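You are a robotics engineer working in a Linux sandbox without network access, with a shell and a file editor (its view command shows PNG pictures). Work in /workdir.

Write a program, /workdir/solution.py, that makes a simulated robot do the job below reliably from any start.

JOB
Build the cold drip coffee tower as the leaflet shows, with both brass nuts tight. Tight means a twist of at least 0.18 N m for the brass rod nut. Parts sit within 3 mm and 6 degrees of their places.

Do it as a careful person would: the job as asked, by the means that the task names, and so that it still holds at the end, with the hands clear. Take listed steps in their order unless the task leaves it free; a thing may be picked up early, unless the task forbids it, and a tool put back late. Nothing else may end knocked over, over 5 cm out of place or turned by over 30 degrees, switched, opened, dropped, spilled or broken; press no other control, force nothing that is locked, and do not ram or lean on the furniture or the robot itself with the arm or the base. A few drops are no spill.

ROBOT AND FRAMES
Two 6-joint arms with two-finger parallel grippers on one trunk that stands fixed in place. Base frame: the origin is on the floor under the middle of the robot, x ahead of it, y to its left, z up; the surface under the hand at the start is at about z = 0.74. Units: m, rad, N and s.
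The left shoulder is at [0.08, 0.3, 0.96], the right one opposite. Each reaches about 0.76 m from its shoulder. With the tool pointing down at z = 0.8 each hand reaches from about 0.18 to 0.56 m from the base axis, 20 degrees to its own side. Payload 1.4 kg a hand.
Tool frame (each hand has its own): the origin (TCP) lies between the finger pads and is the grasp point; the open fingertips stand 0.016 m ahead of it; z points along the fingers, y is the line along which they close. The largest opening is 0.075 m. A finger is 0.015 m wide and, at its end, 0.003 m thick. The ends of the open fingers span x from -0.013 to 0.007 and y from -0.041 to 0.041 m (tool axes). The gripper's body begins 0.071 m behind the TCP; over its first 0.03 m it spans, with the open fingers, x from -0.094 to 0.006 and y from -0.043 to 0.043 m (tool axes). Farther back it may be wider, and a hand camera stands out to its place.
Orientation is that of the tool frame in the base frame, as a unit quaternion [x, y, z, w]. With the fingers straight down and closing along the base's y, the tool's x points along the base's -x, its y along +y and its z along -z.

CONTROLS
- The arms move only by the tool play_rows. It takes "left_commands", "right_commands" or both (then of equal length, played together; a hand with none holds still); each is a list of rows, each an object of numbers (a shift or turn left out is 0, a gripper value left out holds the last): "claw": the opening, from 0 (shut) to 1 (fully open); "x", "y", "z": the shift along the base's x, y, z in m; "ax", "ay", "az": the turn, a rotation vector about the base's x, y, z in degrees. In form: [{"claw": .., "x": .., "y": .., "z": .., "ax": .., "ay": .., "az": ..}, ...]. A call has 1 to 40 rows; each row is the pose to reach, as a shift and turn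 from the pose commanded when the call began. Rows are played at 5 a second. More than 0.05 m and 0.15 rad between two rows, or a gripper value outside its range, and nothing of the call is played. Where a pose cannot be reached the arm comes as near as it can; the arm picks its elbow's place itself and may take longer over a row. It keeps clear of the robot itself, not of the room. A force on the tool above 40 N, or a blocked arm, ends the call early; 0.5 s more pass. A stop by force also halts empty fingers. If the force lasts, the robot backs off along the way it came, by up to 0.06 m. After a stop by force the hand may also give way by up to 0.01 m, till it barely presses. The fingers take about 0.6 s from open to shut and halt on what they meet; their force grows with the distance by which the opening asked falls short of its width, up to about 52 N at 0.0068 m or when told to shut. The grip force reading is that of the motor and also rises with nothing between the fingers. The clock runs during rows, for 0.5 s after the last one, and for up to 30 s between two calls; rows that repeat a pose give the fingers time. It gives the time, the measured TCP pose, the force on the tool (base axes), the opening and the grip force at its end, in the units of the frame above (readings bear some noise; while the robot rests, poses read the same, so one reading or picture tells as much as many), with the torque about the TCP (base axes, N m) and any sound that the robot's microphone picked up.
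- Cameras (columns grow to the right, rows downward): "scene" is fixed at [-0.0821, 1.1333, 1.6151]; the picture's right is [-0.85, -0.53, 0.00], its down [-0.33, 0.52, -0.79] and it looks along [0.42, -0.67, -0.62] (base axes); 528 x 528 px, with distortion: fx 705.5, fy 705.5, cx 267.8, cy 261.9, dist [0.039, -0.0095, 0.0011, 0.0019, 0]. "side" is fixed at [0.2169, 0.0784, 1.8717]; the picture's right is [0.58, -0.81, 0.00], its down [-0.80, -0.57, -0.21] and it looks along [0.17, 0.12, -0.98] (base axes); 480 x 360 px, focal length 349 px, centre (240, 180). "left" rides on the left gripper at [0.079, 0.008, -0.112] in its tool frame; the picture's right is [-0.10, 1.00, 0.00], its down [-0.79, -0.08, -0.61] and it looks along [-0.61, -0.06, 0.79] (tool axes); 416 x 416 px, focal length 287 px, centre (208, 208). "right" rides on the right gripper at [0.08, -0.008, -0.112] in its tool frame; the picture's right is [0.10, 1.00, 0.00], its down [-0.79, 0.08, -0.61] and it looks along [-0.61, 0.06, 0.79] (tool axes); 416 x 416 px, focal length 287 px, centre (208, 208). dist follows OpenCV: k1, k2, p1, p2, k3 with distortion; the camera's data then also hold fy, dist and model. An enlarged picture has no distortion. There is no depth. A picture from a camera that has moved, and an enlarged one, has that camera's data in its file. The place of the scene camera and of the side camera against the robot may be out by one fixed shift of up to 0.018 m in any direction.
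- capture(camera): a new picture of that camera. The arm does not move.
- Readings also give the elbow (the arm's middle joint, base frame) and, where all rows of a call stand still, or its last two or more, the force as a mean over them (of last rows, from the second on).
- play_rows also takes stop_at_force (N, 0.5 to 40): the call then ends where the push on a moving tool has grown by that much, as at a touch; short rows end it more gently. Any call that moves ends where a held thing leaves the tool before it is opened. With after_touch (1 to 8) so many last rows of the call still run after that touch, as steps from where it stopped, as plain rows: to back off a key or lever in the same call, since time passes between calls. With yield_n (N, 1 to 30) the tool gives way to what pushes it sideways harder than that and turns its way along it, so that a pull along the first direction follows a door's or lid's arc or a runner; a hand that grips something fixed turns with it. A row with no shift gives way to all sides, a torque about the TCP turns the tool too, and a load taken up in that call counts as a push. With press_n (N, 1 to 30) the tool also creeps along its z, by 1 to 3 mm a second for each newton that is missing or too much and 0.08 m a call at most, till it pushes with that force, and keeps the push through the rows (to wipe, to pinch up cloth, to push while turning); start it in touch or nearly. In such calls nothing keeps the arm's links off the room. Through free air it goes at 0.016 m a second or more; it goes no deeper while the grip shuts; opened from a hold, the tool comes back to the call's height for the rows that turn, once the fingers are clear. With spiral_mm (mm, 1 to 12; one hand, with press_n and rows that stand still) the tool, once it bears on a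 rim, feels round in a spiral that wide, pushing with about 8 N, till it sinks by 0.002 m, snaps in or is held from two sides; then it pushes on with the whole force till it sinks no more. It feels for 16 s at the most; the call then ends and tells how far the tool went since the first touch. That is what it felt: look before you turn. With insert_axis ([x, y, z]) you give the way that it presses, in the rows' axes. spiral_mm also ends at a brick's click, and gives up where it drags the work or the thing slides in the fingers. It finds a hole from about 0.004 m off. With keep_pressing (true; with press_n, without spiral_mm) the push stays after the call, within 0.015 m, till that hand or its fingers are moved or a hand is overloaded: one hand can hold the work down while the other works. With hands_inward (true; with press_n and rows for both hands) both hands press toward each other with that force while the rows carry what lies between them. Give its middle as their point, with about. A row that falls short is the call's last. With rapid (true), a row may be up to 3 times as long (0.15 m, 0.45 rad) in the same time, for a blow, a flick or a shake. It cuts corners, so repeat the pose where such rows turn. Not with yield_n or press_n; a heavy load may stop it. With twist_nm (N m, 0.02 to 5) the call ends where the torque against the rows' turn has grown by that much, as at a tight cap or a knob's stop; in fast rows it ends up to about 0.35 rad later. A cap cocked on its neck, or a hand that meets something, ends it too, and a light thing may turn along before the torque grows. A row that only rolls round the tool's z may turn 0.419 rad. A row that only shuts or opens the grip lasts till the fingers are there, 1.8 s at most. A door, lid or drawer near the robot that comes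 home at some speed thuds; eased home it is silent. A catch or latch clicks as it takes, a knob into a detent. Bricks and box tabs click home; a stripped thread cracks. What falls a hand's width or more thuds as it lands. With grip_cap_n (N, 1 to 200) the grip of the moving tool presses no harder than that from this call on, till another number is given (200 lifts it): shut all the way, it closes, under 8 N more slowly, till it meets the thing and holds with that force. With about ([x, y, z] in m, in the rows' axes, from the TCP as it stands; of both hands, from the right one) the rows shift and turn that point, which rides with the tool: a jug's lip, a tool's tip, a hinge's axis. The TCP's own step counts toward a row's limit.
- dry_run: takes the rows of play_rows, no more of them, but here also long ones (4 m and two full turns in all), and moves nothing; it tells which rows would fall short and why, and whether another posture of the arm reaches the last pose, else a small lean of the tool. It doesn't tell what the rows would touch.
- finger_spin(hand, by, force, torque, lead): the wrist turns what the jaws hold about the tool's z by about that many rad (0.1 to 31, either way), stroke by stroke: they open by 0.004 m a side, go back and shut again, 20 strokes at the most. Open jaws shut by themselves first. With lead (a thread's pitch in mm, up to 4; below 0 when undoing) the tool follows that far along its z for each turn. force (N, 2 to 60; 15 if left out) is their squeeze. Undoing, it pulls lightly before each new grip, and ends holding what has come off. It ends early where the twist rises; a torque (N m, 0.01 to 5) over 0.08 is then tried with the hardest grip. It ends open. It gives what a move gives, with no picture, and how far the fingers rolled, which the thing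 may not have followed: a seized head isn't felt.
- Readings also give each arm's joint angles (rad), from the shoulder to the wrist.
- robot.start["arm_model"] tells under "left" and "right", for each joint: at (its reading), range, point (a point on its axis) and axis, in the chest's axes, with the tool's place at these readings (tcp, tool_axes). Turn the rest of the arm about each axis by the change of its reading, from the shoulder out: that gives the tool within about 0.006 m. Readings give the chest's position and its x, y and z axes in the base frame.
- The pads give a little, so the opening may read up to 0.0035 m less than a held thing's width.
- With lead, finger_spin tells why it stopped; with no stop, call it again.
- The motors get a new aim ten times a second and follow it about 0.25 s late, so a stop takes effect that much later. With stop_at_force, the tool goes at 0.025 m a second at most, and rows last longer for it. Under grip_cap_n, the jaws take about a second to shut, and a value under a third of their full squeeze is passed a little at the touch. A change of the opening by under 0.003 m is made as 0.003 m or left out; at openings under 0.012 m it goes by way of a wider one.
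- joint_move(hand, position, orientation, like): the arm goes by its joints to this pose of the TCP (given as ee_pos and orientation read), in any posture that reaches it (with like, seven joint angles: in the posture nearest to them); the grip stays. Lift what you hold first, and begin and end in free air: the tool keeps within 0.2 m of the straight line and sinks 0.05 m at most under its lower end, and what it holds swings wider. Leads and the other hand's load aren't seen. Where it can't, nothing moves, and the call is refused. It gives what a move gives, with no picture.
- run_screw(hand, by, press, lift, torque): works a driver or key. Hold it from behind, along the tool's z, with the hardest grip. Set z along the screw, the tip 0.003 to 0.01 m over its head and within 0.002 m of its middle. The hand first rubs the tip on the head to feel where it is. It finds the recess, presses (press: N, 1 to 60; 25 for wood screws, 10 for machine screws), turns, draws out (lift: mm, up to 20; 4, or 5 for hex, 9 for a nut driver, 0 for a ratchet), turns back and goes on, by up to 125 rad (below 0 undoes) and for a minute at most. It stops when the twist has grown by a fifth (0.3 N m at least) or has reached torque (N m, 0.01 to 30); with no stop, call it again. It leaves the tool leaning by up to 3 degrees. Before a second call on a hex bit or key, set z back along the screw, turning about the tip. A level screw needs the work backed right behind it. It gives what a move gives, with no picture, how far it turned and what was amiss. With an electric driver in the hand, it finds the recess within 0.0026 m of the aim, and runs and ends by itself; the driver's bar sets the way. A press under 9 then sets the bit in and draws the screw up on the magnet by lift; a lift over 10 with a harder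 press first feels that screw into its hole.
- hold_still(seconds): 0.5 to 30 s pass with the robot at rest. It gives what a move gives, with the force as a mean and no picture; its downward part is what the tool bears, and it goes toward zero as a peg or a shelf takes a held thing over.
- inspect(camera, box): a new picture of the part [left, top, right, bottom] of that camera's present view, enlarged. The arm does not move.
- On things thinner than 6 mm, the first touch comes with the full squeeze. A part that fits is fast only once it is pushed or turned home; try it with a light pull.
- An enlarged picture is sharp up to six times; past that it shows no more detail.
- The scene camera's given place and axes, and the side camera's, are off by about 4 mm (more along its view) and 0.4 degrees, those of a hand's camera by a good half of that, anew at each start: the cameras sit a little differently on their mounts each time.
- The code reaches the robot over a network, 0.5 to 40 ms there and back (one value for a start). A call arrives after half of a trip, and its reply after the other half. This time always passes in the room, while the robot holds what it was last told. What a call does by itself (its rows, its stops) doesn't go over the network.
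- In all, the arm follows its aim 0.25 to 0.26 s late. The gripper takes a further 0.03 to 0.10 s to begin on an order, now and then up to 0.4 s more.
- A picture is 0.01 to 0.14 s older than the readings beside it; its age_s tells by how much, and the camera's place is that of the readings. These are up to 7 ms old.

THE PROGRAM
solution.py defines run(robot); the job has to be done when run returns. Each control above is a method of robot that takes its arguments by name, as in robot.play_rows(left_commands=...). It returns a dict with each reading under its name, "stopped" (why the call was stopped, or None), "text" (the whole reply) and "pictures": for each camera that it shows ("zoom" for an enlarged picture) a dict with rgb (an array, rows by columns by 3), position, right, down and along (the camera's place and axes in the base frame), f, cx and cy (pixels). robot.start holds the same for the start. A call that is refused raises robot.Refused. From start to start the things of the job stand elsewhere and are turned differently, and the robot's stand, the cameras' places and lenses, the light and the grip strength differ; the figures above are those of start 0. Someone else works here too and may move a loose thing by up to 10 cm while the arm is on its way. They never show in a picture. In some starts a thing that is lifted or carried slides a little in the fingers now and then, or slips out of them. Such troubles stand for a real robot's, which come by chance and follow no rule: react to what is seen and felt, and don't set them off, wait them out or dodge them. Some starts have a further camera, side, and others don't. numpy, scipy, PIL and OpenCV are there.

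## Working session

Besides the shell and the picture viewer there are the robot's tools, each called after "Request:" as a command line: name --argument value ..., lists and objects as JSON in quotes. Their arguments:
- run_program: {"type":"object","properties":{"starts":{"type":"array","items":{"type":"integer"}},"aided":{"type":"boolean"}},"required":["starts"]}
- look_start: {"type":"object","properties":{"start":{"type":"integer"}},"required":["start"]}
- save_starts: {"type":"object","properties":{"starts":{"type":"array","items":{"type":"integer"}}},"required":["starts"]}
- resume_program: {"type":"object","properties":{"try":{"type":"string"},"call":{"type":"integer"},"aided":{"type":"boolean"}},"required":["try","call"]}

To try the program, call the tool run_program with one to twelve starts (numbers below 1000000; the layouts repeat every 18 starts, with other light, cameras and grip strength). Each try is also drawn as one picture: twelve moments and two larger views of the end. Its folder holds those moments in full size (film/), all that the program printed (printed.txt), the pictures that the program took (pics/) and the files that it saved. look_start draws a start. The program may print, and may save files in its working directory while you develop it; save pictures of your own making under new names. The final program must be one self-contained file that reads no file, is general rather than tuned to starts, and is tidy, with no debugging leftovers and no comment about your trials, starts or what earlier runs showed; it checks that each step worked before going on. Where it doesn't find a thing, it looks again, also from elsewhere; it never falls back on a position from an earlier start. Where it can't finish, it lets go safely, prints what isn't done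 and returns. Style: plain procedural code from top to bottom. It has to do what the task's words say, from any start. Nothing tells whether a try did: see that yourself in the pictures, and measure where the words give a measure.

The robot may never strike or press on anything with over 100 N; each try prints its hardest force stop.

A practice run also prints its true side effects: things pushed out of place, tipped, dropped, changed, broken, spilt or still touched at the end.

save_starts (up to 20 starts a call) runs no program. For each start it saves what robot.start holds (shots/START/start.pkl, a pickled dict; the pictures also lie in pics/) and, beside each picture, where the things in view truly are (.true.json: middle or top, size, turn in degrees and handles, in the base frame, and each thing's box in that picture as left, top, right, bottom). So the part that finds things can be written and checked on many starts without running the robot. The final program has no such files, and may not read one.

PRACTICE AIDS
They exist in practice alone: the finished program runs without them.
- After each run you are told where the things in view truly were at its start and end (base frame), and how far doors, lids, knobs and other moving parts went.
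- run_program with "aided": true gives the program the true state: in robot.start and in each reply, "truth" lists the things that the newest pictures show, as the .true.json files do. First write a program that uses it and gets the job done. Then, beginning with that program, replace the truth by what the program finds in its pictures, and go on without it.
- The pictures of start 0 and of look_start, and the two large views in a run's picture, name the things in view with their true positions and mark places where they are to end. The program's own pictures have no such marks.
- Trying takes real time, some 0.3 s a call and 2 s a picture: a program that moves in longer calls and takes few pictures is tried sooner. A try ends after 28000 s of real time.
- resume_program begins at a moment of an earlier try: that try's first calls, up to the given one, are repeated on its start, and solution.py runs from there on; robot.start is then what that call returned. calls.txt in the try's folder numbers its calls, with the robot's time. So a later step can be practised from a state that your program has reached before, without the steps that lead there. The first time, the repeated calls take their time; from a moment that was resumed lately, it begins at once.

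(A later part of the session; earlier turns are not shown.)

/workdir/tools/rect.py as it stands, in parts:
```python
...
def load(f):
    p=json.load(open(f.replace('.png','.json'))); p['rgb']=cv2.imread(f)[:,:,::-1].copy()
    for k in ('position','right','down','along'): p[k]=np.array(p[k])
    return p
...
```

```bash
cd /workdir && grep -E "TWIST|PRESS|push|dip|poise|seated|TRUTH" runs/037_start153/log.txt | cut -c1-200
```

```text
1132  1934  poise True 2 [ 0.9  0.7  0.   0.2 -0.1  0.1] h 8.3 el 1.31
1134  1936  dip True 2 0.6 dq [ 0 14  1 -2 -2  2] lag [ 6 32  4 16 11  5]
1154  1968  poise True 12 [-0.7  0.2 -0.   0.   0.3 -0. ] h 7.5 el 1.24
1163  1978  poise True 5 [ 0.2  0.3  0.  -0.   0.1  0. ] h 7.5 el 1.65
1164  1980  dip True 1 1.2 dq [ 0 15  3 -3 -1  0] lag [ 5 20  3  8 -8 -8]
1165  1981   push [ 0.1  1.  -3.6] dq [ 1  8  1 -1 -1  1] lag [-1 26  4 14  6 -1] [-3.7, -2.6, -0.3]
1166  1982   push [ 0.1  0.8 -3.9] dq [ 1  7  2 -2  0  1] lag [-1 37  5 23  8 -2] [-3.3, -3.3, 1.7]
1167  1983   push [-0.1  0.9 -4.4] dq [ 1  8  2 -1 -1  2] lag [-1 47 13 44 16 -4] [-6.5, -4.9, 3.1]
1167  1983 PRESS False 3 [-0.1  0.9 -4.4 -0.2  0.5  0.1]
1168  1983 TWIST valve 144.0 [0.928, 1.033] 1 flask -45.0 [0.914, 1.0] 0 rel 9.0
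1170  1986   push [ 1.1 -0.6 -0.4] dq [-2  1  1 -4  0  2] lag [ 2 32  4 18  2 -2] [-5.6, -3.7, 0.4]
1171  1987   push [ 1.3 -1.  -0.7] dq [-4  1  2 -4 -1  2] lag [ 4 43 11 40  6 -3] [-4.3, -3.6, 3.5]
1172  1988   push [ 0.7 -0.3 -1.4] dq [-2  2  2 -4 -2  2] lag [ 3 53 18 63 12 -5] [-4.2, -3.6, 4.6]
1172  1988 PRESS False 3 [ 0.7 -0.3 -1.4  0.1  0.2 -0.1]
1173  1988 TWIST valve 138.0 [0.927, 1.033] 2 flask -51.0 [0.914, 1.0] 0 rel 9.0
1175  1990   push [ 0.6 -0.3 -0.3] dq [ 0  0  2 -3  2 -1] lag [ 1 33  4 16 -2  1] [-3.6, -3.9, 1.0]
1176  1992   push [ 0.3  0.1 -0.6] dq [ 1  1  2 -3  2 -1] lag [ 0 43 11 40 -4  2] [-3.2, -2.5, 4.2]
1177  1993   push [ 0.2 -0.3 -1.2] dq [-1  1  2 -1  0  1] lag [ 1 54 19 60 -4  1] [-3.6, -2.4, 4.4]
1177  1993 PRESS False 3 [ 0.2 -0.3 -1.2 -0.   0.1 -0.1]
1178  1993 TWIST valve 132.0 [0.927, 1.032] 1 flask -56.0 [0.914, 1.0] 0 rel 8.0
1180  1995   push [ 0.6 -0.3 -0.3] dq [-1  1  0 -1  1  0] lag [ 1 49 18 45 -7  1] [-4.8, -2.9, 4.0]
1180  1995 PRESS False 1 [ 0.6 -0.3 -0.3 -0.  -0.  -0.1]
1181  1995 TWIST valve 127.0 [0.927, 1.032] 1 flask -61.0 [0.914, 1.0] 0 rel 8.0
1183  1998   push [ 0.4 -0.9 -0.8] dq [-2  1  2 -1  1 -1] lag [  2  46  14  38 -13   2] [-4.5, -4.3, 4.5]
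1183  1998 PRESS False 1 [ 0.4 -0.9 -0.8 -0.1  0.  -0.1]
1184  1998 TWIST valve 121.0 [0.926, 1.031] 1 flask -67.0 [0.914, 1.0] 0 rel 8.0
1186  2000   push [-0.3  1.  -0.5] dq [ 3  1  0 -2  3  0] lag [-3 32  5 15 -6  0] [-5.3, -4.0, 0.6]
1187  2002   push [-0.2  0.7 -0.7] dq [ 2  1  1 -1  1  0] lag [ -2  43  12  34 -11   1] [-2.9, -2.0, 3.7]
1188  2003   push [-0.   0.6 -1.1] dq [ 1  2  2 -2  0  1] lag [  0  53  19  56 -15   0] [-3.7, -3.1, 5.3]
1188  2003 PRESS False 3 [-0.   0.6 -1.1  0.   0.1  0. ]
1189  2003 TWIST valve 124.0 [0.926, 1.031] 1 flask -65.0 [0.914, 1.0] 0 rel 9.0
1191  2005   push [ 0.4  0.1 -0.3] dq [ 0  1  0 -1  2 -1] lag [ 0 32  5 14 -3  1] [-4.0, -2.7, 1.8]
1192  2006   push [ 0.2  0.1 -0.7] dq [ 1  2  0 -1  2  1] lag [ 0 42 12 33 -6  0] [-4.7, -3.8, 2.4]
1193  2008   push [-0.3  0.9 -1.5] dq [ 2  3  1 -2  0 -1] lag [-2 52 19 54 -8  1] [-3.5, -2.6, 6.3]
1193  2008 PRESS False 3 [-0.3  0.9 -1.5 -0.1  0.1  0.1]
1194  2008 TWIST valve 129.0 [0.926, 1.031] 1 flask -59.0 [0.914, 1.0] 0 rel 8.0
1196  2010   push [-0.1  0.4 -0.4] dq [ 1  1  0  0 -1 -2] lag [ 0 48 18 43  4  2] [-3.7, -2.6, 5.4]
1196  2010 PRESS False 1 [-0.1  0.4 -0.4 -0.   0.   0.2]
1197  2010 TWIST valve 135.0 [0.926, 1.031] 1 flask -54.0 [0.914, 1.0] 0 rel 9.0
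1199  2013   push [ 0.2  0.4 -0.2] dq [ 0  1  0 -2 -1  0] lag [ 0 41 11 29  8  0] [-6.4, -4.5, 2.9]
1200  2014   push [ 0.1  0.2 -0.6] dq [-1  1  1 -1 -2  0] lag [ 1 51 18 49 14  0] [-4.4, -2.8, 4.2]
1201  2015   push [ 0.2 -0.1 -1.3] dq [-1  3  0  0 -2  0] lag [ 2 60 26 68 21  1] [-8.1, -4.9, 4.6]
1202  2016   push [ 0.2  0.2 -2. ] dq [-1  5  0  0 -2  0] lag [ 1 70 33 84 27  1] [-5.0, -3.6, 8.2]
1203  2017   push [ 1.6  0.6 -6. ] dq [-2 16 -1 -2 -2  2] lag [  2  70  41 103  33  -1] [-5.1, -3.5, 9.3]
1204  2018   push [ 1.4  1.9 -7.8] dq [ 1 22 -4  0 -2  2] lag [  0  75  44 103  35  -4] [-8.3, -4.8, 8.1]
1205  2020   push [  2.    2.1 -10.6] dq [ 1 28 -4 -1 -2  5] lag [  0  80  47 113  39  -9] [-6.4, -3.1, 10.0]
1206  2021   push [  1.6   2.6 -11. ] dq [ 2 29 -3 -1 -2  6] lag [ -1  90  50 123  43 -14] [-7.0, -5.1, 12.0]
1207  2022   push [  1.8   2.2 -11.7] dq [ 1 31 -6  2 -2  6] lag [  0  98  60 139  49 -20] [-7.5, -4.3, 13.2]
1208  2023   push [  1.4   2.7 -12. ] dq [ 2 32 -7  4 -2  4] lag [ -1 108  68 150  55 -23] [-6.2, -4.0, 16.4]
1209  2024   push [  1.3   2.7 -15.9] dq [ 3 40 -7  7 -2  4] lag [ -1 111  74 160  62 -27] [-5.6, -4.5, 16.8]
1210  2025   push [  1.6   2.2 -17.8] dq [ 1 44 -6  7 -2  4] lag [  0 118  76 158  65 -31] [-7.3, -5.1, 16.5]
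1211  2026   push [  1.9   2.2 -18.4] dq [ 1 45 -7  7 -4  4] lag [  1 128  82 164  72 -31] [-8.7, -5.9, 19.0]
1212  2027   push [  0.5   3.5 -19.2] dq [ 5 46 -5  8 -2  6] lag [ -4 138  87 173  78 -33] [-7.9, -5.3, 21.4]
1212  2027 PRESS True 14 [  0.5   3.5 -19.2  -1.2   2.6   0.1]
1213  2027 TWIST valve 141.0 [0.918, 1.023] 1 flask -48.0 [0.914, 1.0] 0 rel 9.0
1231  2042  TRUTH blue drip valve [0.457, -0.039, 0.97] [0.918, 1.023] 1 141.0
1231  2042 seated False
1243  2063  poise True 3 [ 0.8 -0.3 -0.  -0.1 -0.2 -0.4] h 7.2 el 1.52
1245  2066  dip True 2 -2.6 dq [-1 20  3 -2 -2  0] lag [  5  17   1   8 -12   5]
1250  2070  dip True 0 -13.5 dq [0 0 0 0 0 0] lag [-11 -13   8  -3 -13  11]
1251  2071   push [ 0.   1.  -1.2] dq [ 1  2  2 -4 -3  2] lag [ 0 32  3 15  2 -1] [-7.7, -4.9, 0.0]
1252  2072   push [ 0.   0.7 -1.4] dq [ 0  2  3 -4 -3  2] lag [ 0 43  8 33  4 -3] [-3.5, -3.1, 2.5]
1253  2073   push [-0.3  1.2 -1.8] dq [ 0  3  3 -4 -6  2] lag [ 0 53 16 55  8 -5] [-4.1, -3.6, 4.6]
1254  2074   push [-0.3  1.  -2.5] dq [-1  4  3 -3 -7  2] lag [ 1 63 23 75 13 -7] [-4.4, -3.7, 6.7]
1254  2074 PRESS True 4 [-0.3  1.  -2.5  0.2  0.4  0.1]
1255  2074 TWIST valve 141.0 [0.918, 1.022] 0 flask -48.0 [0.914, 1.0] 0 rel 9.0
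1262  2080  TRUTH blue drip valve [0.454, -0.039, 0.97] [0.918, 1.022] 0 141.0
1262  2080 seated True
```

```bash
cd /workdir && cat tools/presses.py; grep -n "FLEX" src/*.py | head; python3 tools/presses.py 034 | cut -c1-260; python3 tools/presses.py 035 | cut -c1-260
```

```text
import sys,glob,re
for f in sorted(sum([glob.glob('runs/%s_*/log.txt'%r) for r in sys.argv[1:]],[])):
    L=open(f).read().split('\n'); out=[]; on=False; z0=0; d='-'
    for i,l in enumerate(L):
        if 'push [' in l:
            n=[float(x) for x in re.findall(r'-?\d+\.?\d*',l.split('push')[1])]
            if on: out.append('%.0f:%.0f'%(n[-1],z0-n[2]))
            last=n
        if ' dip ' in l and 'push' in L[i-1]: on=True; z0=last[2]; d=l.split()[5]
        if 'PRESS' in l:
            r=[x for x in L[i:i+8] if 'refit valve' in x][:1]
            print(f[5:17],l.split()[3],'dip',d,' '.join(out),'xy',last[:2], r and r[0].split('valve')[1].split('yaw')[0].replace('  ',' ')); out=[]; on=False
src/40_arm.py:16:FLEX = 0.3 * MM
src/80_steps.py:156:        height = (plug["T"] - goal)[2, 3] + force * FLEX
src/80_steps.py:185:    play(robot, hand, [arm["gears"] + 0.9 * up + left * lever / STIFFNESS - SHOULDER * (force - left) * FLEX / lever[1]
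034_start137 False dip 0.7 2:4 4:4 7:4 6:5 2:3 xy [1.5, 0.7]  2 [ -0.7  0.8 196.8] lean [-0.8 1.9] 
034_start137 False dip 1.2 2:3 4:4 5:4 7:4 9:5 0:3 xy [0.8, 0.9]  2 [ 0.3  0.9 204.1] lean [-1.8 2.9] 
034_start137 False dip -0.6 3:2 5:2 6:3 8:3 9:4 1:2 xy [3.0, 0.1]  2 [ -1.9  7.3 273.7] lean [ 1. -1.4] 
034_start137 False dip 0.8 3:4 5:4 5:4 7:5 1:3 xy [2.6, 0.4]  2 [ -0.1  0.5 200.2] lean [-1.3 3. ] 
034_start137 False dip -2.5 2:0 5:0 6:1 10:1 2:-0 xy [1.6, 0.7]  2 [ -0.1  0.6 200.1] lean [-1.6 3.2] 
034_start137 False dip 11.5  xy [-0.1, 0.4]  2 [ 1.4 -0.2 204.1] lean [-1.5 3.2] 
034_start137 False dip 11.7  xy [-0.1, 0.2]  2 [ 0.9  0.1 203.6] lean [-1.3 2.7] 
034_start137 False dip 11.0  xy [0.1, -0.1]  2 [ 1.5 -0.4 204.3] lean [-1.3 2.3] 
034_start137 False dip 11.2  xy [-0.0, 0.1]  2 [ 0.8 -0.6 203.4] lean [-1.2 2.3] 
034_start137 False dip 1.2 4:3 4:3 4:4 8:5 10:6 9:6 1:4 xy [1.2, 0.8]  2 [ 0.6  0.3 197.2] lean [-0.8 1.5] 
034_start137 False dip -3.0 2:0 6:1 6:1 10:1 11:2 13:2 2:0 xy [0.6, 0.3]  2 [ 0.6 -0.1 198.9] lean [-1.  1.8] 
034_start137 False dip -0.5 3:3 3:3 6:3 7:4 9:4 10:5 14:5 -0:2 xy [1.6, 0.2]  2 [ 0.5  0.5 196.3] lean [-0.7 1.4] 
034_start137 False dip -0.9 4:2 3:3 5:3 7:3 8:4 11:4 13:5 15:5 -1:2 xy [1.4, 0.0]  2 [ 0.7  0.7 201. ] lean [-1.2 1.9] 
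034_start137 False dip -1.2 2:2 5:3 5:3 7:4 9:4 12:4 11:5 13:6 -1:2 xy [2.0, 1.2]  2 [ 0.5 -0.1 197.4] lean [-0.8 1.5] 
034_start137 False dip 0.5 4:4 2:4 6:4 7:5 9:6 11:6 13:6 14:7 15:9 -0:4 xy [1.8, 0.5]  2 [ -0.1  1.2 195.8] lean [-0.8 1.3] 
034_start137 False dip -1.0 3:2 4:3 5:3 9:4 10:4 10:5 14:5 14:6 17:7 1:2 xy [1.6, 0.7]  2 [ -3.3  6.8 273.4] lean [ 0.8 -1.1] 
034_start137 False dip -1.6 2:2 5:2 5:3 8:3 -0:2 xy [2.2, 0.7]  2 [ -0.5 -1.1 197.5] lean [-0.9 2.5] 
034_start137 False dip 1.4 2:5 4:5 5:6 7:6 8:6 0:5 xy [0.8, 0.2]  2 [ -0.6 -1.1 199.6] lean [-0.9 2.7] 
034_start137 False dip 1.1 2:4 3:5 5:5 5:6 8:6 9:6 -0:4 xy [0.8, 0.7]  2 [ 1.7 -0.3 202.1] lean [-1.6 2.9] 
034_start137 False dip -2.3 4:2 4:2 5:3 8:3 9:4 11:4 0:2 xy [1.0, 1.2]  2 [ 0.8 -0.5 199.5] lean [-1.3 2.6] 
034_start137 False dip 0.1 2:4 3:4 3:5 5:5 6:6 10:6 1:4 xy [0.7, 2.0]  2 [ 0.7  0.3 200.9] lean [-1.3 2.7] 
034_start137 False dip 8.8  xy [0.1, -0.1]  2 [ 0.8 -0.9 201.2] lean [-1.4 2.8] 
034_start137 False dip 0.4 1:4 2:5 5:5 6:6 8:6 10:7 12:7 13:8 2:4 xy [2.1, 0.4]  2 [ -0.6  0.2 198.4] lean [-1.  2.4] 
034_start137 False dip -1.2 2:3 5:4 5:4 7:4 9:5 12:5 14:6 15:6 2:3 xy [2.2, 0.4]  2 [ -0.6  1.1 195.9] lean [-1.2 2.1] 
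034_start137 False dip 0.1 2:1 3:5 4:5 8:6 6:6 9:7 12:7 13:8 15:8 1:5 xy [1.5, 1.2]  2 [ -0.9  0.2 196.5] lean [-1.1 2.5] 
034_start137 False dip -1.7 3:3 5:3 6:3 10:4 10:4 12:4 13:5 16:6 17:9 -0:2 xy [1.6, 1.3]  2 [ -1.2  0.7 195.7] lean [-1.1 2.5] 
034_start137 True dip 0.2 2:4 2:5 5:5 7:6 8:6 9:7 11:7 14:8 13:10 16:12 17:16 16:18 17:19 20:19 2:10 xy [4.8, 2.6]  2 [ -0.4  0. 181.4] lean [0. 0.1] 
034_start137 True dip 0.2  xy [-0.7, 1.4]  2 [ -1.3  0.7 181.1] lean [ 0.4 -0.2] 
034_start137 True dip 0.2  xy [-0.7, 0.8]  2 [ -0.7  1. 180.9] lean [0.2 0.1] 
034_start138 True dip 0.6 1:6 1:12 2:14 4:14 6:14 8:14 -1:14 xy [2.7, 1.3]  2 [ 0.1  1.2 178.2] lean [0. 0.] 
034_start139 False dip 1.4 3:5 4:5 6:6 8:7 8:8 -1:6 xy [3.2, -2.3]  2 [ 0.8  2.1 203.5] lean [1.5 0.9] 
034_start139 True dip 0.3 2:3 3:4 5:5 6:6 8:8 9:13 8:15 10:17 14:18 14:18 15:20 16:24 17:25 18:26 -2:13 xy [7.3, -4.3]  2 [ -0.2 -0.2 178.7] lean [-1.7 -0.2] 
034_start140 True dip 1.2 0:5 1:11 1:15 4:15 4:15 7:16 1:14 xy [2.7, 1.8]  2 [ -0.3  0.2 178. ] lean [-0.2 -0.1] 
034_start145 False dip 0.3 2:3 1:3 4:4 5:4 -2:3 xy [2.0, -0.5]  2 [ 0.6 -0.1 199.7] lean [-1.3 2.2] 
034_start145 False dip 1.2 2:3 1:4 4:4 5:4 8:5 1:4 xy [1.4, 1.7]  2 [ -0.1  0.2 199.3] lean [-1.  2.2] 
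034_start145 True dip 0.5 2:3 0:4 6:4 6:4 7:5 7:11 9:15 9:15 12:16 13:16 0:13 xy [4.2, 2.1]  2 [ 0.  -0.4 178.2] lean [-0.1 -0.1] 
034_start148 True dip -0.4 2:8 1:13 2:14 5:14 7:15 7:15 0:13 xy [1.8, 3.0]  2 [ -1.2  0.9 178.1] lean [-0.2 0. ] 
034_start152 False dip 1.1 2:4 4:4 5:5 7:5 -2:4 xy [2.0, 0.8]  2 [ -0.7  0.6 199. ] lean [-1.3 0.7] 
034_start152 False dip -2.1 3:0 3:1 6:1 10:2 -3:1 xy [2.2, 1.1]  2 [ -0.9  0.9 201. ] lean [-1.1 0.6] 
034_start152 True dip -0.3 2:1 4:10 5:10 6:11 7:12 8:12 9:13 -1:11 xy [5.8, 2.9]  2 [ -1.9  0.5 179.7] lean [ 0.9 -0.6] 
034_start231 False dip 0.9 2:5 4:5 6:6 9:6 -3:5 xy [2.3, 1.1]  2 [ -0.2  0.9 198.9] lean [-0.9 1. ] 
034_start231 False dip -0.6 3:1 5:1 9:2 9:3 -3:1 xy [0.7, 2.1]  2 [ -0.6  0.8 201.4] lean [-0.9 1.1] 
034_start231 False dip -1.9 4:-0 5:0 7:1 9:2 10:3 -2:1 xy [3.8, 4.5]  2 [ 0.1  0. 184.6] lean [ 1.6 -1.3] 
034_start231 True dip -1.9  xy [12.7, -6.7]  2 [ 1.9  1. 179.5] lean [-1.3 -4.1] 
034_start231 True dip -1.9  xy [6.8, -5.9]  2 [ 2.2  0.7 177.9] lean [ 0.1 -0.1] 
035_start142 False dip -0.3 2:2 3:2 4:3 -2:2 xy [0.8, 1.7]  2 [ -1.2  0.1 199.4] lean [-1.  2.9] 
035_start142 False dip 1.3 0:4 2:4 2:5 6:5 -2:4 xy [2.2, 2.4]  2 [ -0.8  1. 196.3] lean [-1.2 2.1] 
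035_start142 False dip -0.7 1:2 1:2 3:3 0:2 xy [2.5, 1.8]  2 [ -0.7  1.2 196.2] lean [-1.  2.6] 
035_start142 False dip 0.6 -0:3 0:4 3:4 -1:-1 xy [4.0, -1.0]  2 [ -2.9  3. 200.8] lean [-0.7 1.1] 
035_start142 False dip 1.4 2:5 2:5 4:5 -0:5 xy [1.1, 1.6]  2 [ 0.2 -0.1 203. ] lean [-1.4 3.1] 
035_start142 False dip -0.8 2:2 5:2 4:2 7:2 -3:1 xy [1.6, 1.9]  2 [ -0.4  0.8 198. ] lean [-0.3 2.4] 
035_start142 True dip 0.1 2:2 4:3 5:3 6:4 6:7 8:10 7:13 9:14 10:14 13:15 -2:12 xy [4.8, 2.8]  2 [ 0.3  0. 178.3] lean [-0.2 0.4] 
035_start143 True dip 0.9 0:5 -0:11 0:13 2:14 4:14 5:14 -0:13 xy [3.6, 1.4]  2 [ -0.3  0.3 178.3] lean [-0.1 0.1] 
035_start144 True dip -1.5 2:4 -0:10 4:12 4:12 7:12 9:13 0:11 xy [3.8, -1.9]  2 [ 0.3  1.6 178.1] lean [-0.  0.1] 
035_start147 False dip 0.4 1:3 4:4 5:5 -1:3 xy [1.4, 0.6]  2 [ -0.3  1.2 196.8] lean [-0.8 1.3] 
035_start147 False dip -1.3 2:2 6:2 6:3 0:0 xy [0.7, 0.7]  2 [ -0.8  0.3 198. ] lean [-2.3 2.5] 
035_start147 False dip -2.7 2:1 3:4 5:4 0:2 xy [1.2, 1.6]  2 [ -0.5 -0.1 196.3] lean [-2.2 2.2] 
035_start147 False dip -5.0 2:1 4:1 6:2 0:-0 xy [2.4, 2.3]  2 [ -0.7  0.6 198.2] lean [-1.5 1.6] 
035_start147 False dip -3.3 2:2 4:3 6:4 1:2 xy [0.6, 2.3]  2 [ -0.4  0.4 196.1] lean [-1.2 2.5] 
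035_start147 True dip -4.0 3:2 4:4 6:5 8:5 8:9 9:12 12:13 13:14 14:15 16:16 18:17 19:23 20:25 0:8 xy [6.2, 8.7]  2 [ 0.2 -1. 179.2] lean [ 2.3 -1.6] 
035_start147 True dip -4.0  xy [0.7, -1.0]  2 [ 2.6 -2.3 178. ] lean [-0.1 -0. ] 
035_start149 False dip -1.4 2:1 1:2 3:2 2:1 xy [3.4, -1.5]  2 [ 0.7  0.4 198.7] lean [1. 3.1] 
035_start149 False dip 0.6 1:2 2:3 1:4 5:4 -1:4 xy [2.8, -0.9]  2 [ 0.3  0.9 198.3] lean [1.5 3.7] 
035_start149 False dip -0.4 1:2 2:3 4:3 6:4 1:3 xy [3.6, -1.1]  2 [ 0.3  0.9 196.7] lean [1.2 3.6] 
035_start149 False dip 0.6 -1:4 2:4 5:5 4:5 2:4 xy [2.3, -0.9]  2 [ 0.5 -0. 199.5] lean [1.2 4.4] 
035_start149 False dip 1.5 3:2 3:4 2:5 3:6 4:6 -1:5 xy [3.0, 0.5]  2 [ 0.4  1.4 199.1] lean [1.2 4. ] 
035_start149 False dip 0.7 1:3 -0:5 1:5 3:5 5:6 0:4 xy [3.4, -0.5]  2 [ 0.2  0.9 196.9] lean [1.4 3.8] 
035_start149 False dip 0.7 0:2 0:4 2:5 2:5 5:5 6:6 1:4 xy [4.8, 0.3]  2 [ 0.1  1. 195.9] lean [1.1 3.3] 
035_start149 True dip 1.2 1:3 1:5 2:6 3:6 6:6 8:7 7:10 5:13 8:14 9:15 8:16 10:17 10:20 12:20 12:21 16:21 14:22 2:13 xy [6.7, -0.4]  2 [ 0.9  1.8 178.2] lean [-0.1 0. ] 
035_start153 False dip 0.6 -1:3 2:3 4:4 0:2 xy [1.2, 0.8]  2 [ 0.5  0.5 197.7] lean [-1.  2.1] 
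035_start153 False dip -1.4 1:1 2:2 5:2 0:0 xy [1.1, 1.5]  2 [ 0.  0.4 200.2] lean [-1.4 2.7] 
035_start153 False dip -0.4 1:2 1:3 3:3 -1:1 xy [0.6, 0.8]  2 [ -0.5  0.6 199.8] lean [-1.3 2.7] 
035_start153 False dip -1.3 -2:2 2:3 4:3 0:1 xy [1.3, 0.7]  2 [ 0.  -1.9 204.3] lean [-2.2 3.8] 
035_start153 False dip 1.0 0:4 -0:5 3:5 4:6 0:4 xy [2.6, 2.2]  2 [ -0.8 -0.1 201.3] lean [-1.3 2.6] 
035_start153 False dip -0.3 -0:3 -0:4 4:4 4:5 -1:2 xy [1.9, 2.9]  2 [ -0.6  0.4 196.6] lean [-1.5 2.6] 
035_start153 False dip -3.5 1:0 2:1 3:1 6:2 8:2 0:-1 xy [2.2, 2.0]  2 [ -0.6  0.5 196.5] lean [-1.1 2.5] 
035_start153 True dip -0.0 -2:4 0:4 3:4 5:4 6:5 7:6 8:10 8:14 10:16 10:17 12:17 13:18 17:20 18:23 20:23 0:12 xy [6.0, 5.1]  2 [ 0.5 -1.2 178.4] lean [ 0.2 -0.3] 
035_start155 True dip 1.0 1:5 1:9 -0:14 2:14 2:14 6:15 1:13 xy [2.9, 1.8]  2 [ -1.7  1. 178. ] lean [0. 0.3] 
035_start249 True dip -1.7 0:11 4:11 5:11 7:12 -1:11 xy [2.8, 3.0]  2 [ -0.5 -2.2 177.9] lean [0. 0.1] 
```

```bash
cd /workdir && awk '/==== STEP 14/,/==== STEP 15/' runs/034_start137/log.txt | cut -c1-220 | tail -80
```

```text
1815  2815   push [  0.4   1.5 -11. ] dq [ 4 24  3  0  1 -3] lag [ -2  86  47 138 -23  16] [-5.4, -3.2, 12.6]
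1816  2816   push [  0.2   1.7 -11.4] dq [ 4 24  4  0  1 -3] lag [ -2  97  52 155 -26  19] [-3.0, -2.5, 15.8]
1817  2817   push [  0.2   0.6 -14.4] dq [ 2 29  4  4  1 -4] lag [  0 102  60 172 -28  22] [-4.3, -3.2, 16.7]
1818  2820   push [ 1.6  1.3 -7.9] dq [ 1 20  1 -4  0 -1] lag [  1 -27   3   8   1  -3] [3.4, 1.8, -0.4]
1818  2820 PRESS False 13 [ 1.6  1.3 -7.9 -0.5  0.8  0.1]
1832  2838  poise True 14 [ 0.9  0.5  0.  -0.1 -0.2  0. ] h 3.0 el 1.78
1835  2838  refit valve 2 [ -1.2   0.7 195.7] lean [-1.1  2.5] yaw -41.9 moved [-0.1 -0.2 -0.3  0.  -0.1  0. ] le 0.79/0.8 [ 0.8 -0.2 -1.6] ri 0.87/0.7 [-0.6 -1.6 -0.3] sc 0.93/0.8 [ 0.   0.1 -0.1]
1838  2844  poise True 3 [-0.3 -0.3  0.  -0.  -0.4  0. ] h 2.8 el 1.78
1839  2845   push [-0.   0.1  0.1] dq [ 0  0  1 -1  0  0] lag [  1  24 -13   4  -4   3] [-1.6, -2.0, 0.4]
1840  2847   push [ 0.3  0.4 -3.6] dq [ 1  7  1 -1  0  0] lag [  0  25 -14   4  -4   3] [-1.3, -1.4, 0.5]
1840  2847  dip True 2 0.2 dq [ 1  7  1 -1  0  0] lag [  0  25 -14   4  -4   3]
1841  2848   push [ 1.3  0.7 -8.1] dq [ 0 19  1 -2  0 -2] lag [ 0 24  8 25 -2  2] [-0.3, -0.5, 1.6]
1842  2849   push [ 1.4  0.4 -8.4] dq [ 0 20  1 -2  0 -2] lag [ 1 34  7 24 -1  4] [-3.2, -1.6, 2.0]
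1843  2850   push [ 1.2  0.5 -8.7] dq [ 0 20  2 -1  0 -2] lag [ 0 44 14 45 -3  6] [0.2, -1.1, 5.3]
1844  2851   push [ 1.3  0.3 -9.4] dq [ 0 21  2 -1  0 -3] lag [ 1 53 22 66 -5  9] [-3.9, -2.3, 6.6]
1845  2852   push [ 1.   0.4 -9.8] dq [ 1 21  3 -1  0 -3] lag [ 0 64 27 85 -7 12] [-2.8, -1.7, 7.9]
1846  2854   push [  0.6   0.8 -10.5] dq [ 2 22  4  0  1 -4] lag [ -1  73  35 106 -11  16] [-5.6, -3.7, 8.7]
1847  2855   push [  0.7   0.4 -10.9] dq [ 1 23  3  1 -1 -4] lag [  1  83  43 124 -12  20] [-6.0, -3.8, 10.9]
1848  2856   push [  0.9  -0.1 -11.3] dq [ 0 23  4  1  2 -4] lag [  1  92  50 142 -16  25] [-5.2, -2.6, 13.5]
1849  2857   push [  0.5   0.6 -13.7] dq [ 2 28  4  3  2 -4] lag [  0  98  58 158 -20  29] [-6.6, -3.6, 13.4]
1850  2858   push [  0.9   0.6 -15.9] dq [ 1 34  3  3  0 -3] lag [  1 103  62 165 -21  32] [-3.4, -1.6, 15.5]
1851  2859   push [  1.3   1.6 -20. ] dq [ 2 44  3  2  0 -1] lag [  0 103  66 173 -22  34] [-4.2, -3.1, 16.7]
1852  2860   push [  2.9   2.1 -22.1] dq [ 2 54 -2  2  0 -1] lag [  0 103  71 170 -22  35] [-5.5, -4.0, 16.4]
1853  2862   push [  2.9   2.6 -22.4] dq [ 4 55 -2  0  2 -1] lag [ -1 113  71 171 -24  36] [-7.3, -5.0, 17.1]
1854  2863   push [  2.5   2.9 -22.9] dq [ 4 55  0  1  2  1] lag [ -2 123  78 190 -28  36] [-4.1, -4.2, 19.5]
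1855  2865   push [  4.8   2.6 -13.3] dq [ 0 40 -6 -8  1  5] lag [  4 -25   5   9   1  -4] [6.3, 1.1, 2.1]
1855  2865 PRESS True 17 [  4.8   2.6 -13.3  -0.6   1.4  -0.2]
1857  2867  opening (0.022,) 0.0218 0.1
1858  2869 put True
1861  2869  refit valve 2 [ -0.4   0.  181.4] lean [0.  0.1] yaw -42.2 moved [ 1.   1.   3.4 -0.  -0.1 -0. ] le 0.95/0.8 [ 0.3 -0.6 -2. ] ri 0.96/0.4 [-0.5 -2.1 -0.7] sc 0.95/0.8 [ 0.1  0.2 -0.4]
1862  2873 bring_observer False
1865  2873  refit valve 2 [ -0.5   0.2 181.6] lean [ 0.2 -0.1] yaw -42.1 moved [ 0.6  0.5  3.6 -0.2  0.1  0. ] le 0.96/0.8 [-1.  -0.8 -1.7] ri 0.94/0.4 [-0.5 -1.9 -1. ] sc 0.96/0.8 [ 0.   0.1 -0.3]
1866  2878 bring_observer False
1869  2878  refit valve 2 [ -1.1   0.3 181.3] lean [ 0.3 -0. ] yaw -42.2 moved [ 0.7  0.2  3.3 -0.3  0.   0. ] le 0.97/0.8 [-0.6 -2.  -0.4] ri 0.96/0.4 [-0.6 -2.2 -0.9] sc 0.95/0.8 [ 0.   0.1 -0.2]
1869  2878 seated False
1869  2878 plan valve [460.5 -98.3 921.3] ('right', 'tilt 44', True) 3.0s
1875  2893  refit valve 2 [ -1.6   0.9 181.3] lean [ 0.3 -0. ] yaw -42.2 moved [-0.5 -0.4  0.   0.   0.   0. ] ri 0.96/0.5 [-0.7 -1.9 -0.4] sc 0.96/0.8 [-0.2 -0.  -0.1]
1877  2896  refit valve 1 [  0.4  -0.8 181.3] lean [ 0.3 -0. ] yaw -42.2 moved [1.7 2.  0.  0.  0.  0. ] ri 0.96/0.8 [ 0.4 -1.1 -0.7]
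1879  2898  poise True 2 [ 0.7 -0.4 -0.   0.2  0.1 -0.3] h 6.4 el 1.64
1881  2901  dip True 2 -1.7 dq [ 1 15  4  0  2  0] lag [  5  27   0   8 -15   2]
1882  2902  opening (0, 48) 0.0109 41.9
1884  2902  refit valve 2 [ -0.4   0.3 181.6] lean [0.1 0.1] yaw -42.2 moved [-1.1 -0.9  0.4  0.2 -0.1  0. ] ri 0.90/0.7 [ 0.1 -1.9 -0.9] sc 0.95/0.6 [ 0.1  0.2 -0.4]
1885  2905  dip True 0 -10.5 dq [0 0 0 0 0 0] lag [ -3 -17   8   6  -8   5]
1886  2906   push [ 0.3  0.1 -0.2] dq [ 0  0  1 -2 -1  1] lag [ 0 32  4 14 -1 -1] [-5.1, -2.2, 2.7]
1887  2907   push [ 0.3 -0.  -0.4] dq [-1  1  1 -2 -1 -1] lag [ 1 42 11 32 -1  1] [-3.6, -0.6, 4.7]
1888  2908   push [-0.1  0.5 -0.9] dq [ 1  2  1 -1  0  1] lag [-1 52 19 50 -4  0] [-1.5, -0.8, 8.0]
1889  2910   push [-0.6  1.  -1.3] dq [ 3  2  2 -1  1 -2] lag [-2 62 25 67 -6  2] [-1.3, -1.0, 9.6]
1890  2911   push [-0.7  0.4 -1.8] dq [ 2  2  3  0  1 -2] lag [-1 72 32 84 -9  4] [-4.8, -3.5, 9.5]
1891  2912   push [-0.9  0.6 -2.2] dq [ 3  2  3  1  2 -2] lag [ -2  82  39 101 -13   6] [-3.7, -4.5, 11.3]
1892  2913   push [-0.8  0.7 -2.5] dq [ 3  3  3  0  1 -2] lag [ -1  92  46 118 -16   8] [-2.7, -2.6, 12.9]
1893  2915   push [-0.7  1.4  0.4] dq [ 3 -2  1 -1 -1  1] lag [  0 -32   2   1   2  -3] [4.6, 2.2, 0.5]
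1893  2915 PRESS True 8 [-0.7  1.4  0.4  0.1 -0.1  0.2]
1895  2917  opening (0.022,) 0.0218 0.1
1898  2919  refit valve 2 [ -1.3   0.7 181.1] lean [ 0.4 -0.2] yaw -42.1 moved [ 0.3 -0.3  3.1 -0.4  0.2  0. ] ri 0.96/0.5 [-0.4 -1.8 -0.4] sc 0.96/0.8 [ 0.   0.1 -0.2]
1900  2926 bring_observer False
1903  2926  refit valve 2 [ -0.4   0.3 181.4] lean [ 0.2 -0.1] yaw -42.0 moved [ 0.8  0.7  3.4 -0.2  0.1  0. ] le 0.95/0.8 [-0.2 -1.1 -2.7] ri 0.96/0.5 [-0.4 -1.4 -0.3] sc 0.95/0.8 [ 0.1  0.2 -0.3]
1904  2932 bring_observer False
1907  2932  refit valve 2 [ -0.7   0.3 181.3] lean [ 0.2 -0. ] yaw -42.1 moved [ 0.7  0.3  3.3 -0.2  0.  -0. ] le 0.94/0.8 [-0.7 -2.7 -0.6] ri 0.96/0.5 [-0.7 -1.7 -0.2] sc 0.95/0.8 [ 0.   0.1 -0.3]
1907  2932 seated False
1907  2932 plan valve [460.5 -98.  921.3] ('right', 'tilt 44', True) 3.7s
1913  2946  refit valve 2 [ -1.2   0.8 181.3] lean [ 0.2 -0. ] yaw -42.1 moved [-0.4 -0.5  0.   0.   0.   0. ] ri 0.97/0.6 [-0.9 -1.7 -0.6] sc 0.96/0.8 [-0.2 -0.  -0. ]
1915  2949  refit valve 1 [  0.5  -0.3 181.3] lean [ 0.2 -0. ] yaw -42.1 moved [1.2 1.8 0.  0.  0.  0. ] ri 0.97/0.6 [ 0.4 -1.2 -0.9]
1917  2952  poise True 2 [-0.5  0.5 -0.   0.3 -0.   0.5] h 3.6 el 1.65
1919  2955  dip True 2 -1.1 dq [2 8 3 0 3 0] lag [ 4 24 -2  4 -1 -4]
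1920  2956  opening (0, 48) 0.0109 41.6
1922  2956  refit valve 2 [ -0.3   0.5 181.8] lean [0.5 0.1] yaw -42.1 moved [-0.9 -0.8  0.5 -0.3 -0.2 -0. ] ri 0.86/0.7 [ 0.6 -1.9 -1.4] sc 0.95/0.6 [ 0.1  0.2 -0.4]
1923  2958  dip True 0 -10.1 dq [0 0 0 0 0 0] lag [ -4 -13   2  13  -8   9]
1924  2960   push [-0.4  0.5 -0.3] dq [ 2  0  0  0  1 -1] lag [-2 32  5 11 -2  1] [-3.2, -1.6, 1.9]
1925  2961   push [-0.7  1.  -0.6] dq [ 4  0  1  0  4 -1] lag [-4 42 12 29 -7  2] [-2.9, -2.0, 3.8]
1926  2962   push [-0.3  0.1 -0.9] dq [ 2  1  1  0  2 -1] lag [ -1  52  19  46 -10   3] [-0.4, -0.9, 7.3]
1927  2963   push [-0.5  0.2 -1.4] dq [ 1  2  2  1  1 -1] lag [ -1  62  26  63 -12   4] [-0.2, -0.7, 8.9]
1928  2964   push [-0.5 -0.1 -1.8] dq [ 1  2  3  0  1 -3] lag [  0  72  32  80 -15   7] [-0.4, -0.6, 11.4]
1929  2965   push [-0.5 -0.3 -2.4] dq [ 1  3  2  2  1 -3] lag [  1  81  40  96 -18  10] [-4.7, -2.7, 9.9]
1930  2966   push [-0.6 -0.  -2.7] dq [ 2  3  3  0  3 -3] lag [ -1  91  46 111 -22  13] [-3.4, -1.9, 13.1]
1931  2969   push [-0.7  0.8 -0.1] dq [ 3 -3  4 -4  2  0] lag [ -1 -30  -1   4   1  -3] [3.3, 2.6, -1.1]
1931  2969 PRESS True 8 [-0.7  0.8 -0.1 -0.  -0.1  0.1]
1933  2970  opening (0.022,) 0.0218 0.1
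1936  2972  refit valve 2 [ -0.7   1.  180.9] lean [0.2 0.1] yaw -42.2 moved [ 0.6 -0.3  2.9 -0.2 -0.1 -0. ] ri 0.96/0.5 [-0.8 -1.5 -0.9] sc 0.95/0.8 [ 0.   0.1 -0.2]
1936  2972 seated True
1936  2972 ==== STEP 15 ('lid', 'flask', 0, 254, 260, 281) real 5324
```

```bash
cd /workdir && cp -r src /tmp/src_037 && cat tools/ed.py && grep -n "swivel" src/*.py && sed -n '/^def swivel/,/^def /p' src/85_nuts.py && grep -n '"turn"\|turn=' src/*.py; grep -n "state1[345]" -r runs/034_start137/ -l; python3 - <<'E'
import pickle
for r in ('034_start137','032_start135'):
    try:
        s=pickle.load(open('/workdir/runs/%s/state14.pkl'%r,'rb')); print(r,s[-2:])
    except Exception as e: print(e)
E
```

```text
def sub(f,a,b,new):
    f=[g for g in __import__("glob").glob("/workdir/src/%s*"%f)][0] if f[0].isdigit() else f
    s=open(f).read(); i=s.index(a); j=s.index(b,i+1) if b else len(s); open(f,"w").write(s[:i]+new+s[j:])
def rep(f,a,b):
    f=[g for g in __import__("glob").glob("/workdir/src/%s*"%f)][0] if f[0].isdigit() else f
    s=open(f).read(); assert a in s,a; open(f,"w").write(s.replace(a,b))
src/80_steps.py:180:            swivel(robot, hand, centre, tool, start, end, push=5)
src/85_nuts.py:10:def swivel(robot, hand, centre, tool, start, end, free=False, push=0.0):
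src/85_nuts.py:32:    swivel(robot, hand, middle_of(nut) + shift, shifted(tool_now(hand), shift), 0, -place["turn"])
src/85_nuts.py:57:        twists.append(swivel(robot, hand, centre, tool, -turned, -turned - step))
src/85_nuts.py:96:        swivel(robot, hand, centre, shifted(tool, UP * 5 * MM * (peak > 0.15)), -turned, 0, free=True)
def swivel(robot, hand, centre, tool, start, end, free=False, push=0.0):
    """Swings a tool pose round the upright axis through centre, from one angle to another.
    Returns the clockwise twist that the hand then exerts: the mean of its reading and what its joints' lag tells."""
    angles = np.linspace(start, end, int(abs(end - start) / 0.1) + 2)[1:]
    path = solve_joints(hand, np.array([upright(*centre, a) @ upright(*-centre) @ tool for a in angles]))
    forget_friction(hand)
    if not follow(robot, hand, path, free=free, push=push):
        return 0.0
    J = jacobian(frames_at(hand, links_now(hand)), centre)[[0, 1, 2, 5]] / (STIFFNESS * LAG_SCATTER)
    load = np.linalg.lstsq(J.T, (links_now(hand) - path[-1]) / LAG_SCATTER, rcond=None)[0]
    return (load[3] + ARMS[hand]["torque"][2]) / 2


def start_thread(robot, hand, place):
src/70_grasp.py:100:                                           narrow_opening(kind)), place["turn"]) for hand in HANDS}
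src/70_grasp.py:152:    return {"T": T, "gate": 0.0, "over": drop + 0.01, "drop": drop, "turn": 0.0, "leeway": 6 * MM}
src/80_steps.py:100:        costs = over_stroke(costs + slope_cost(tools), place["turn"])
src/80_steps.py:177:    centre, tool, angles = middle_of(plug), tool_now(hand), np.r_[0:5, 3.5:0:-1] * -place["turn"] / 4
src/80_steps.py:251:            home = home and (not place["turn"] or start_thread(robot, hand, place))
src/85_nuts.py:32:    swivel(robot, hand, middle_of(nut) + shift, shifted(tool_now(hand), shift), 0, -place["turn"])
src/90_run.py:27:            "turn": {"nut": 48, "valve": 24}.get(kind, 0) * DEG, "leeway": MM}
034_start137 (13, 1045)
032_start135 (13, 1358)
```

```bash
cd /workdir && cat src/90_run.py src/87_check.py
```

```text
# ---------------------------------------------------------------- the job

# The leaflet's steps: the kind of part, what it fits on, its place along the base, and three heights of its
# foot (mm): when seated, where it has to find its way into its fit, and where it clears what is already there.
STEPS = (("mat", "base", 0, 20, 24, 24),
         ("beaker", "base", 0, 29, 29, 29),
         ("long", "base", 1, 20, 200, 200),
         ("long", "base", -1, 20, 200, 200),
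         ("yoke", "base", 0, 108, 200, 200),
         ("cup", "yoke", 0, 102, 118, 118),
         ("sieve", "cup", 0, 105.5, 121, 158),
         ("spreader", "cup", 0, 152, 158, 158),
         ("short", "base", 1, 118, 200, 200),
         ("short", "base", -1, 118, 200, 200),
         ("yoke", "base", 0, 180, 200, 200),
         ("nut", "base", 1, 197.5, 200, 200),
         ("nut", "base", -1, 197.5, 200, 200),
         ("flask", "yoke", 0, 174, 190, 190),
         ("valve", "flask", 0, 178, 193, 260),
         ("lid", "flask", 0, 254, 260, 281))


def tower_place(kind, host, side, seat, gate, over):
    return {"on": max((thing for thing in THINGS if thing["kind"] == host), key=lambda thing: thing["T"][2, 3]),
            "seat": upright(side * ROD_X, 0, seat * MM), "gate": (gate - seat) * MM, "over": (over - seat) * MM,
            "drop": np.clip(gate - seat - 8, 4.5, 68) * MM * (kind not in ("nut", "valve")),
            "turn": {"nut": 48, "valve": 24}.get(kind, 0) * DEG, "leeway": MM}


def make_room(robot, part, place):
    """Moves away a loose part that stands close to the given one or to its place. Tells whether it did."""
    ends = np.array([part["T"], pose_of(place)])
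    gaps = [(np.linalg.norm((ends - other["T"])[:, :2, 3], axis=1).min(), other) for other in without(loose_parts(), part)]
    for other in [other for gap, other in sorted(gaps, key=lambda pair: pair[0]) if gap < 0.2]:
        spots = [T for T in free_spots(other, ["left" if other["T"][1, 3] > 0 else "right"])
                 if np.linalg.norm((ends - T)[:, :2, 3], axis=1).min() > 0.22]
        if spots and bring(robot, other, table_place(spots[0])):
            return True
    return False


def bring(robot, part, place):
    """Brings a part to a place, with detours and new tries as needed. Tells whether it is seen to sit there."""
    for _ in range(14):
        if not recover(robot, part):
            # It may have fallen into its place, or onto the tower close by.
            look_at(robot, "left", pose_of(place)[:3, 3], -0.6, 0.6)
            if seated(robot, "left", part, place):
                return True
            if part["lost"]:
                break
        standing = lean_of(part["T"]) < 1
        plan = plan_move(part, place) if standing else plan_righting(part)
        if plan is None:
            helped = (standing and draw_nearer(robot, part)) or ("seat" in place and make_room(robot, part, place))
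            if standing and not helped:
                break
            continue
        hand, grasp, target = plan
        park(robot, OTHER[hand], np.array([middle_of(part), pose_of(target)[:3, 3]]))
        tool = part["T"] @ grasp
        if stuck(part, place):
            taken, target = press_again(robot, hand, part, grasp, place), place
        else:
            taken = pick(robot, hand, part, grasp)
            if taken and not put(robot, hand, target) and holding(hand) and not set_down(robot, hand):
                break
        if not taken:
            part.setdefault("failed", []).append(tool)
        elif target is place and np.linalg.norm((pose_of(place) - part["T"])[:2, 3]) < 0.03:
            if seated(robot, hand, part, place):
                return True
    return False


def clear_the_site(robot):
    """Moves parts aside that the growing tower would hem in."""
    base, built = the("base")["T"], []
    for kind, _, side, seat, *_ in STEPS:
        for part in [t for t in loose_parts() if t["kind"] == kind and np.linalg.norm((t["T"] - base)[:2, 3]) < 0.25]:
            THINGS.extend(built)
            later = min(taking_strain(hand, part, part["T"]).min() for hand in HANDS)
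            THINGS[:] = without(THINGS, *built)
            if later > 4:
                now, hand = min((taking_strain(hand, part, part["T"]).min(), hand) for hand in HANDS)
                if now < later - 1:
                    bring(robot, part, table_place(free_spots(part, [hand])[0]))
        built.append({"kind": kind, "T": base @ upright(side * ROD_X, 0, seat * MM)})


def do_step(robot, kind, host, side, *heights):
    """Adds one part to the tower. Tells whether it is seen to sit there, and if it is a nut, whether it is tight."""
    place = tower_place(kind, host, side, *heights)
    part = max((thing for thing in loose_parts() if thing["kind"] == kind),
               key=lambda thing: side * apply(inverse(pose_of(place)), thing["T"][:3, 3])[0])
    for _ in range(4):
        if "seat" not in part:
            if not bring(robot, part, place):
                break
            part["seat"], part["T"] = place["seat"], pose_of(place)
        if kind != "nut" or tighten(robot, part):
            return True
    return False


def run(robot):
    if not survey(robot):
        print("Nothing built. Not found:", ", ".join(missing_kinds()))
        return
    clear_the_site(robot)
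    for number, step in enumerate(STEPS):
        if not do_step(robot, *step):
            print("Not done:", ", ".join(kind for kind, *_ in STEPS[number:]))
            break
    else:
        for kind in NUDGES:
            if not recentre(robot, the(kind)):
                print("Not quite in its place:", kind)
    for hand in HANDS:
        park(robot, hand)
# ---------------------------------------------------------------- the last check

SWING = np.eye(6)[4]
# For each vessel: how far the work on the tower may have made it creep (what it carries has some play
# of its own), and how high over its foot it is nudged back (mm).
NUDGES = {"flask": (1.8, 35), "cup": (1.8, 35), "beaker": (2.3, 20)}


def off_centre(robot, part):
    """Measures by how much a part of the tower is seen to stand aside of its place."""
    seat = part.pop("seat")
    sides = examine(robot, part, middle_of(part), 0.6)[1]
    part["seat"] = seat
    return (part["T"] - the("base")["T"] @ seat)[:3, 3] * [1, 1, 0] * (sides > 0)


def plan_nudge(part, offset):
    """The hand, the side of a vessel that its shut fingers are to push, the posture to start from, and the swing
    of the wrist that pushes by a millimetre. None if the side to which the vessel is off can't be reached."""
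    turns = np.array([tool_pose(np.zeros(3), heading * DEG, tilt * DEG) @ upright(0, 0, -14 * MM, roll * DEG)
                      for heading in range(-120, 121, 12) for tilt in range(40, 90, 10) for roll in range(-90, 91, 30)])
    centre, plans = part["T"][:3, 3] + UP * NUDGES[part["kind"]][1] * MM, [(np.inf,)]
    for aside in np.array([0, -20, 20, -40, 40, -55, 55]) * DEG:
        side = turn(UP * aside) @ unit(offset)
        tools = shifted(turns, centre + side * (SHAPES[part["kind"]]["radius"] + 3 * MM))
        for hand in HANDS:
            links = solve_joints(hand, tools)
            lever = (tools - frames_at(hand, links + 0.01 * SWING)[:, 5])[:, :3, 3] @ side / 0.01
            good = (joint_room(hand, links) > 0.15) & (links[:, 2] > STEADY_ELBOW) & (np.abs(lever) > 0.1)
            if good.any():
                links, steps = links[good], SWING * MM / lever[good, None]
                free = np.minimum(clearance(hand, links - 10 * steps, 0.0, THINGS),
                                  clearance(hand, links + 3 * steps, 0.0, without(THINGS, part)))
                costs = 0.4 / np.abs(lever[good]) + np.linalg.norm(offset) * abs(np.sin(aside)) / MM
                costs += np.where(free > 5 * MM, 0.012 / free.clip(MM), np.inf)
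                best = costs.argmin()
                plans.append((costs[best], hand, side, links[best] - 10 * steps[best], steps[best]))
    cost, *plan = min(plans, key=lambda plan: plan[0])
    return plan if np.isfinite(cost) else None


def nudge(robot, part, hand, side, start, step):
    """Pushes a vessel from one side till it is seen to stand in the middle. The wrist's swing is soft and steady."""
    arm = ARMS[hand]
    if not (park(robot, OTHER[hand], middle_of(part)[None]) and travel(robot, hand, start, 0.0)):
        return
    bring_observer(robot, hand, middle_of(part), 0)
    follow(robot, hand, [links_now(hand) + 2 * step])
    for _ in range(24):
        strained = abs(arm["aim"] - arm["gears"]) @ SWING > 0.08
        if strained or off_centre(robot, part) @ side < 0.7 * MM or not play(robot, hand, [arm["aim"] + step]):
            break
    follow(robot, hand, [links_now(hand) - 8 * step], free=False)
    back_out(robot, hand)


def recentre(robot, part):
    """Nudges a vessel back that has crept off its place. Tells whether it ends within 3 mm of it."""
    for attempt in range(3):
        for hand in HANDS:
            look_at(robot, hand, middle_of(part), -0.6 * SIDE[hand], 0.3)
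        offset = off_centre(robot, part)
        plan = attempt < 2 and np.linalg.norm(offset) > NUDGES[part["kind"]][0] * MM and plan_nudge(part, offset)
        if not plan:
            break
        nudge(robot, part, *plan)
    return np.linalg.norm(offset) < 3 * MM
```

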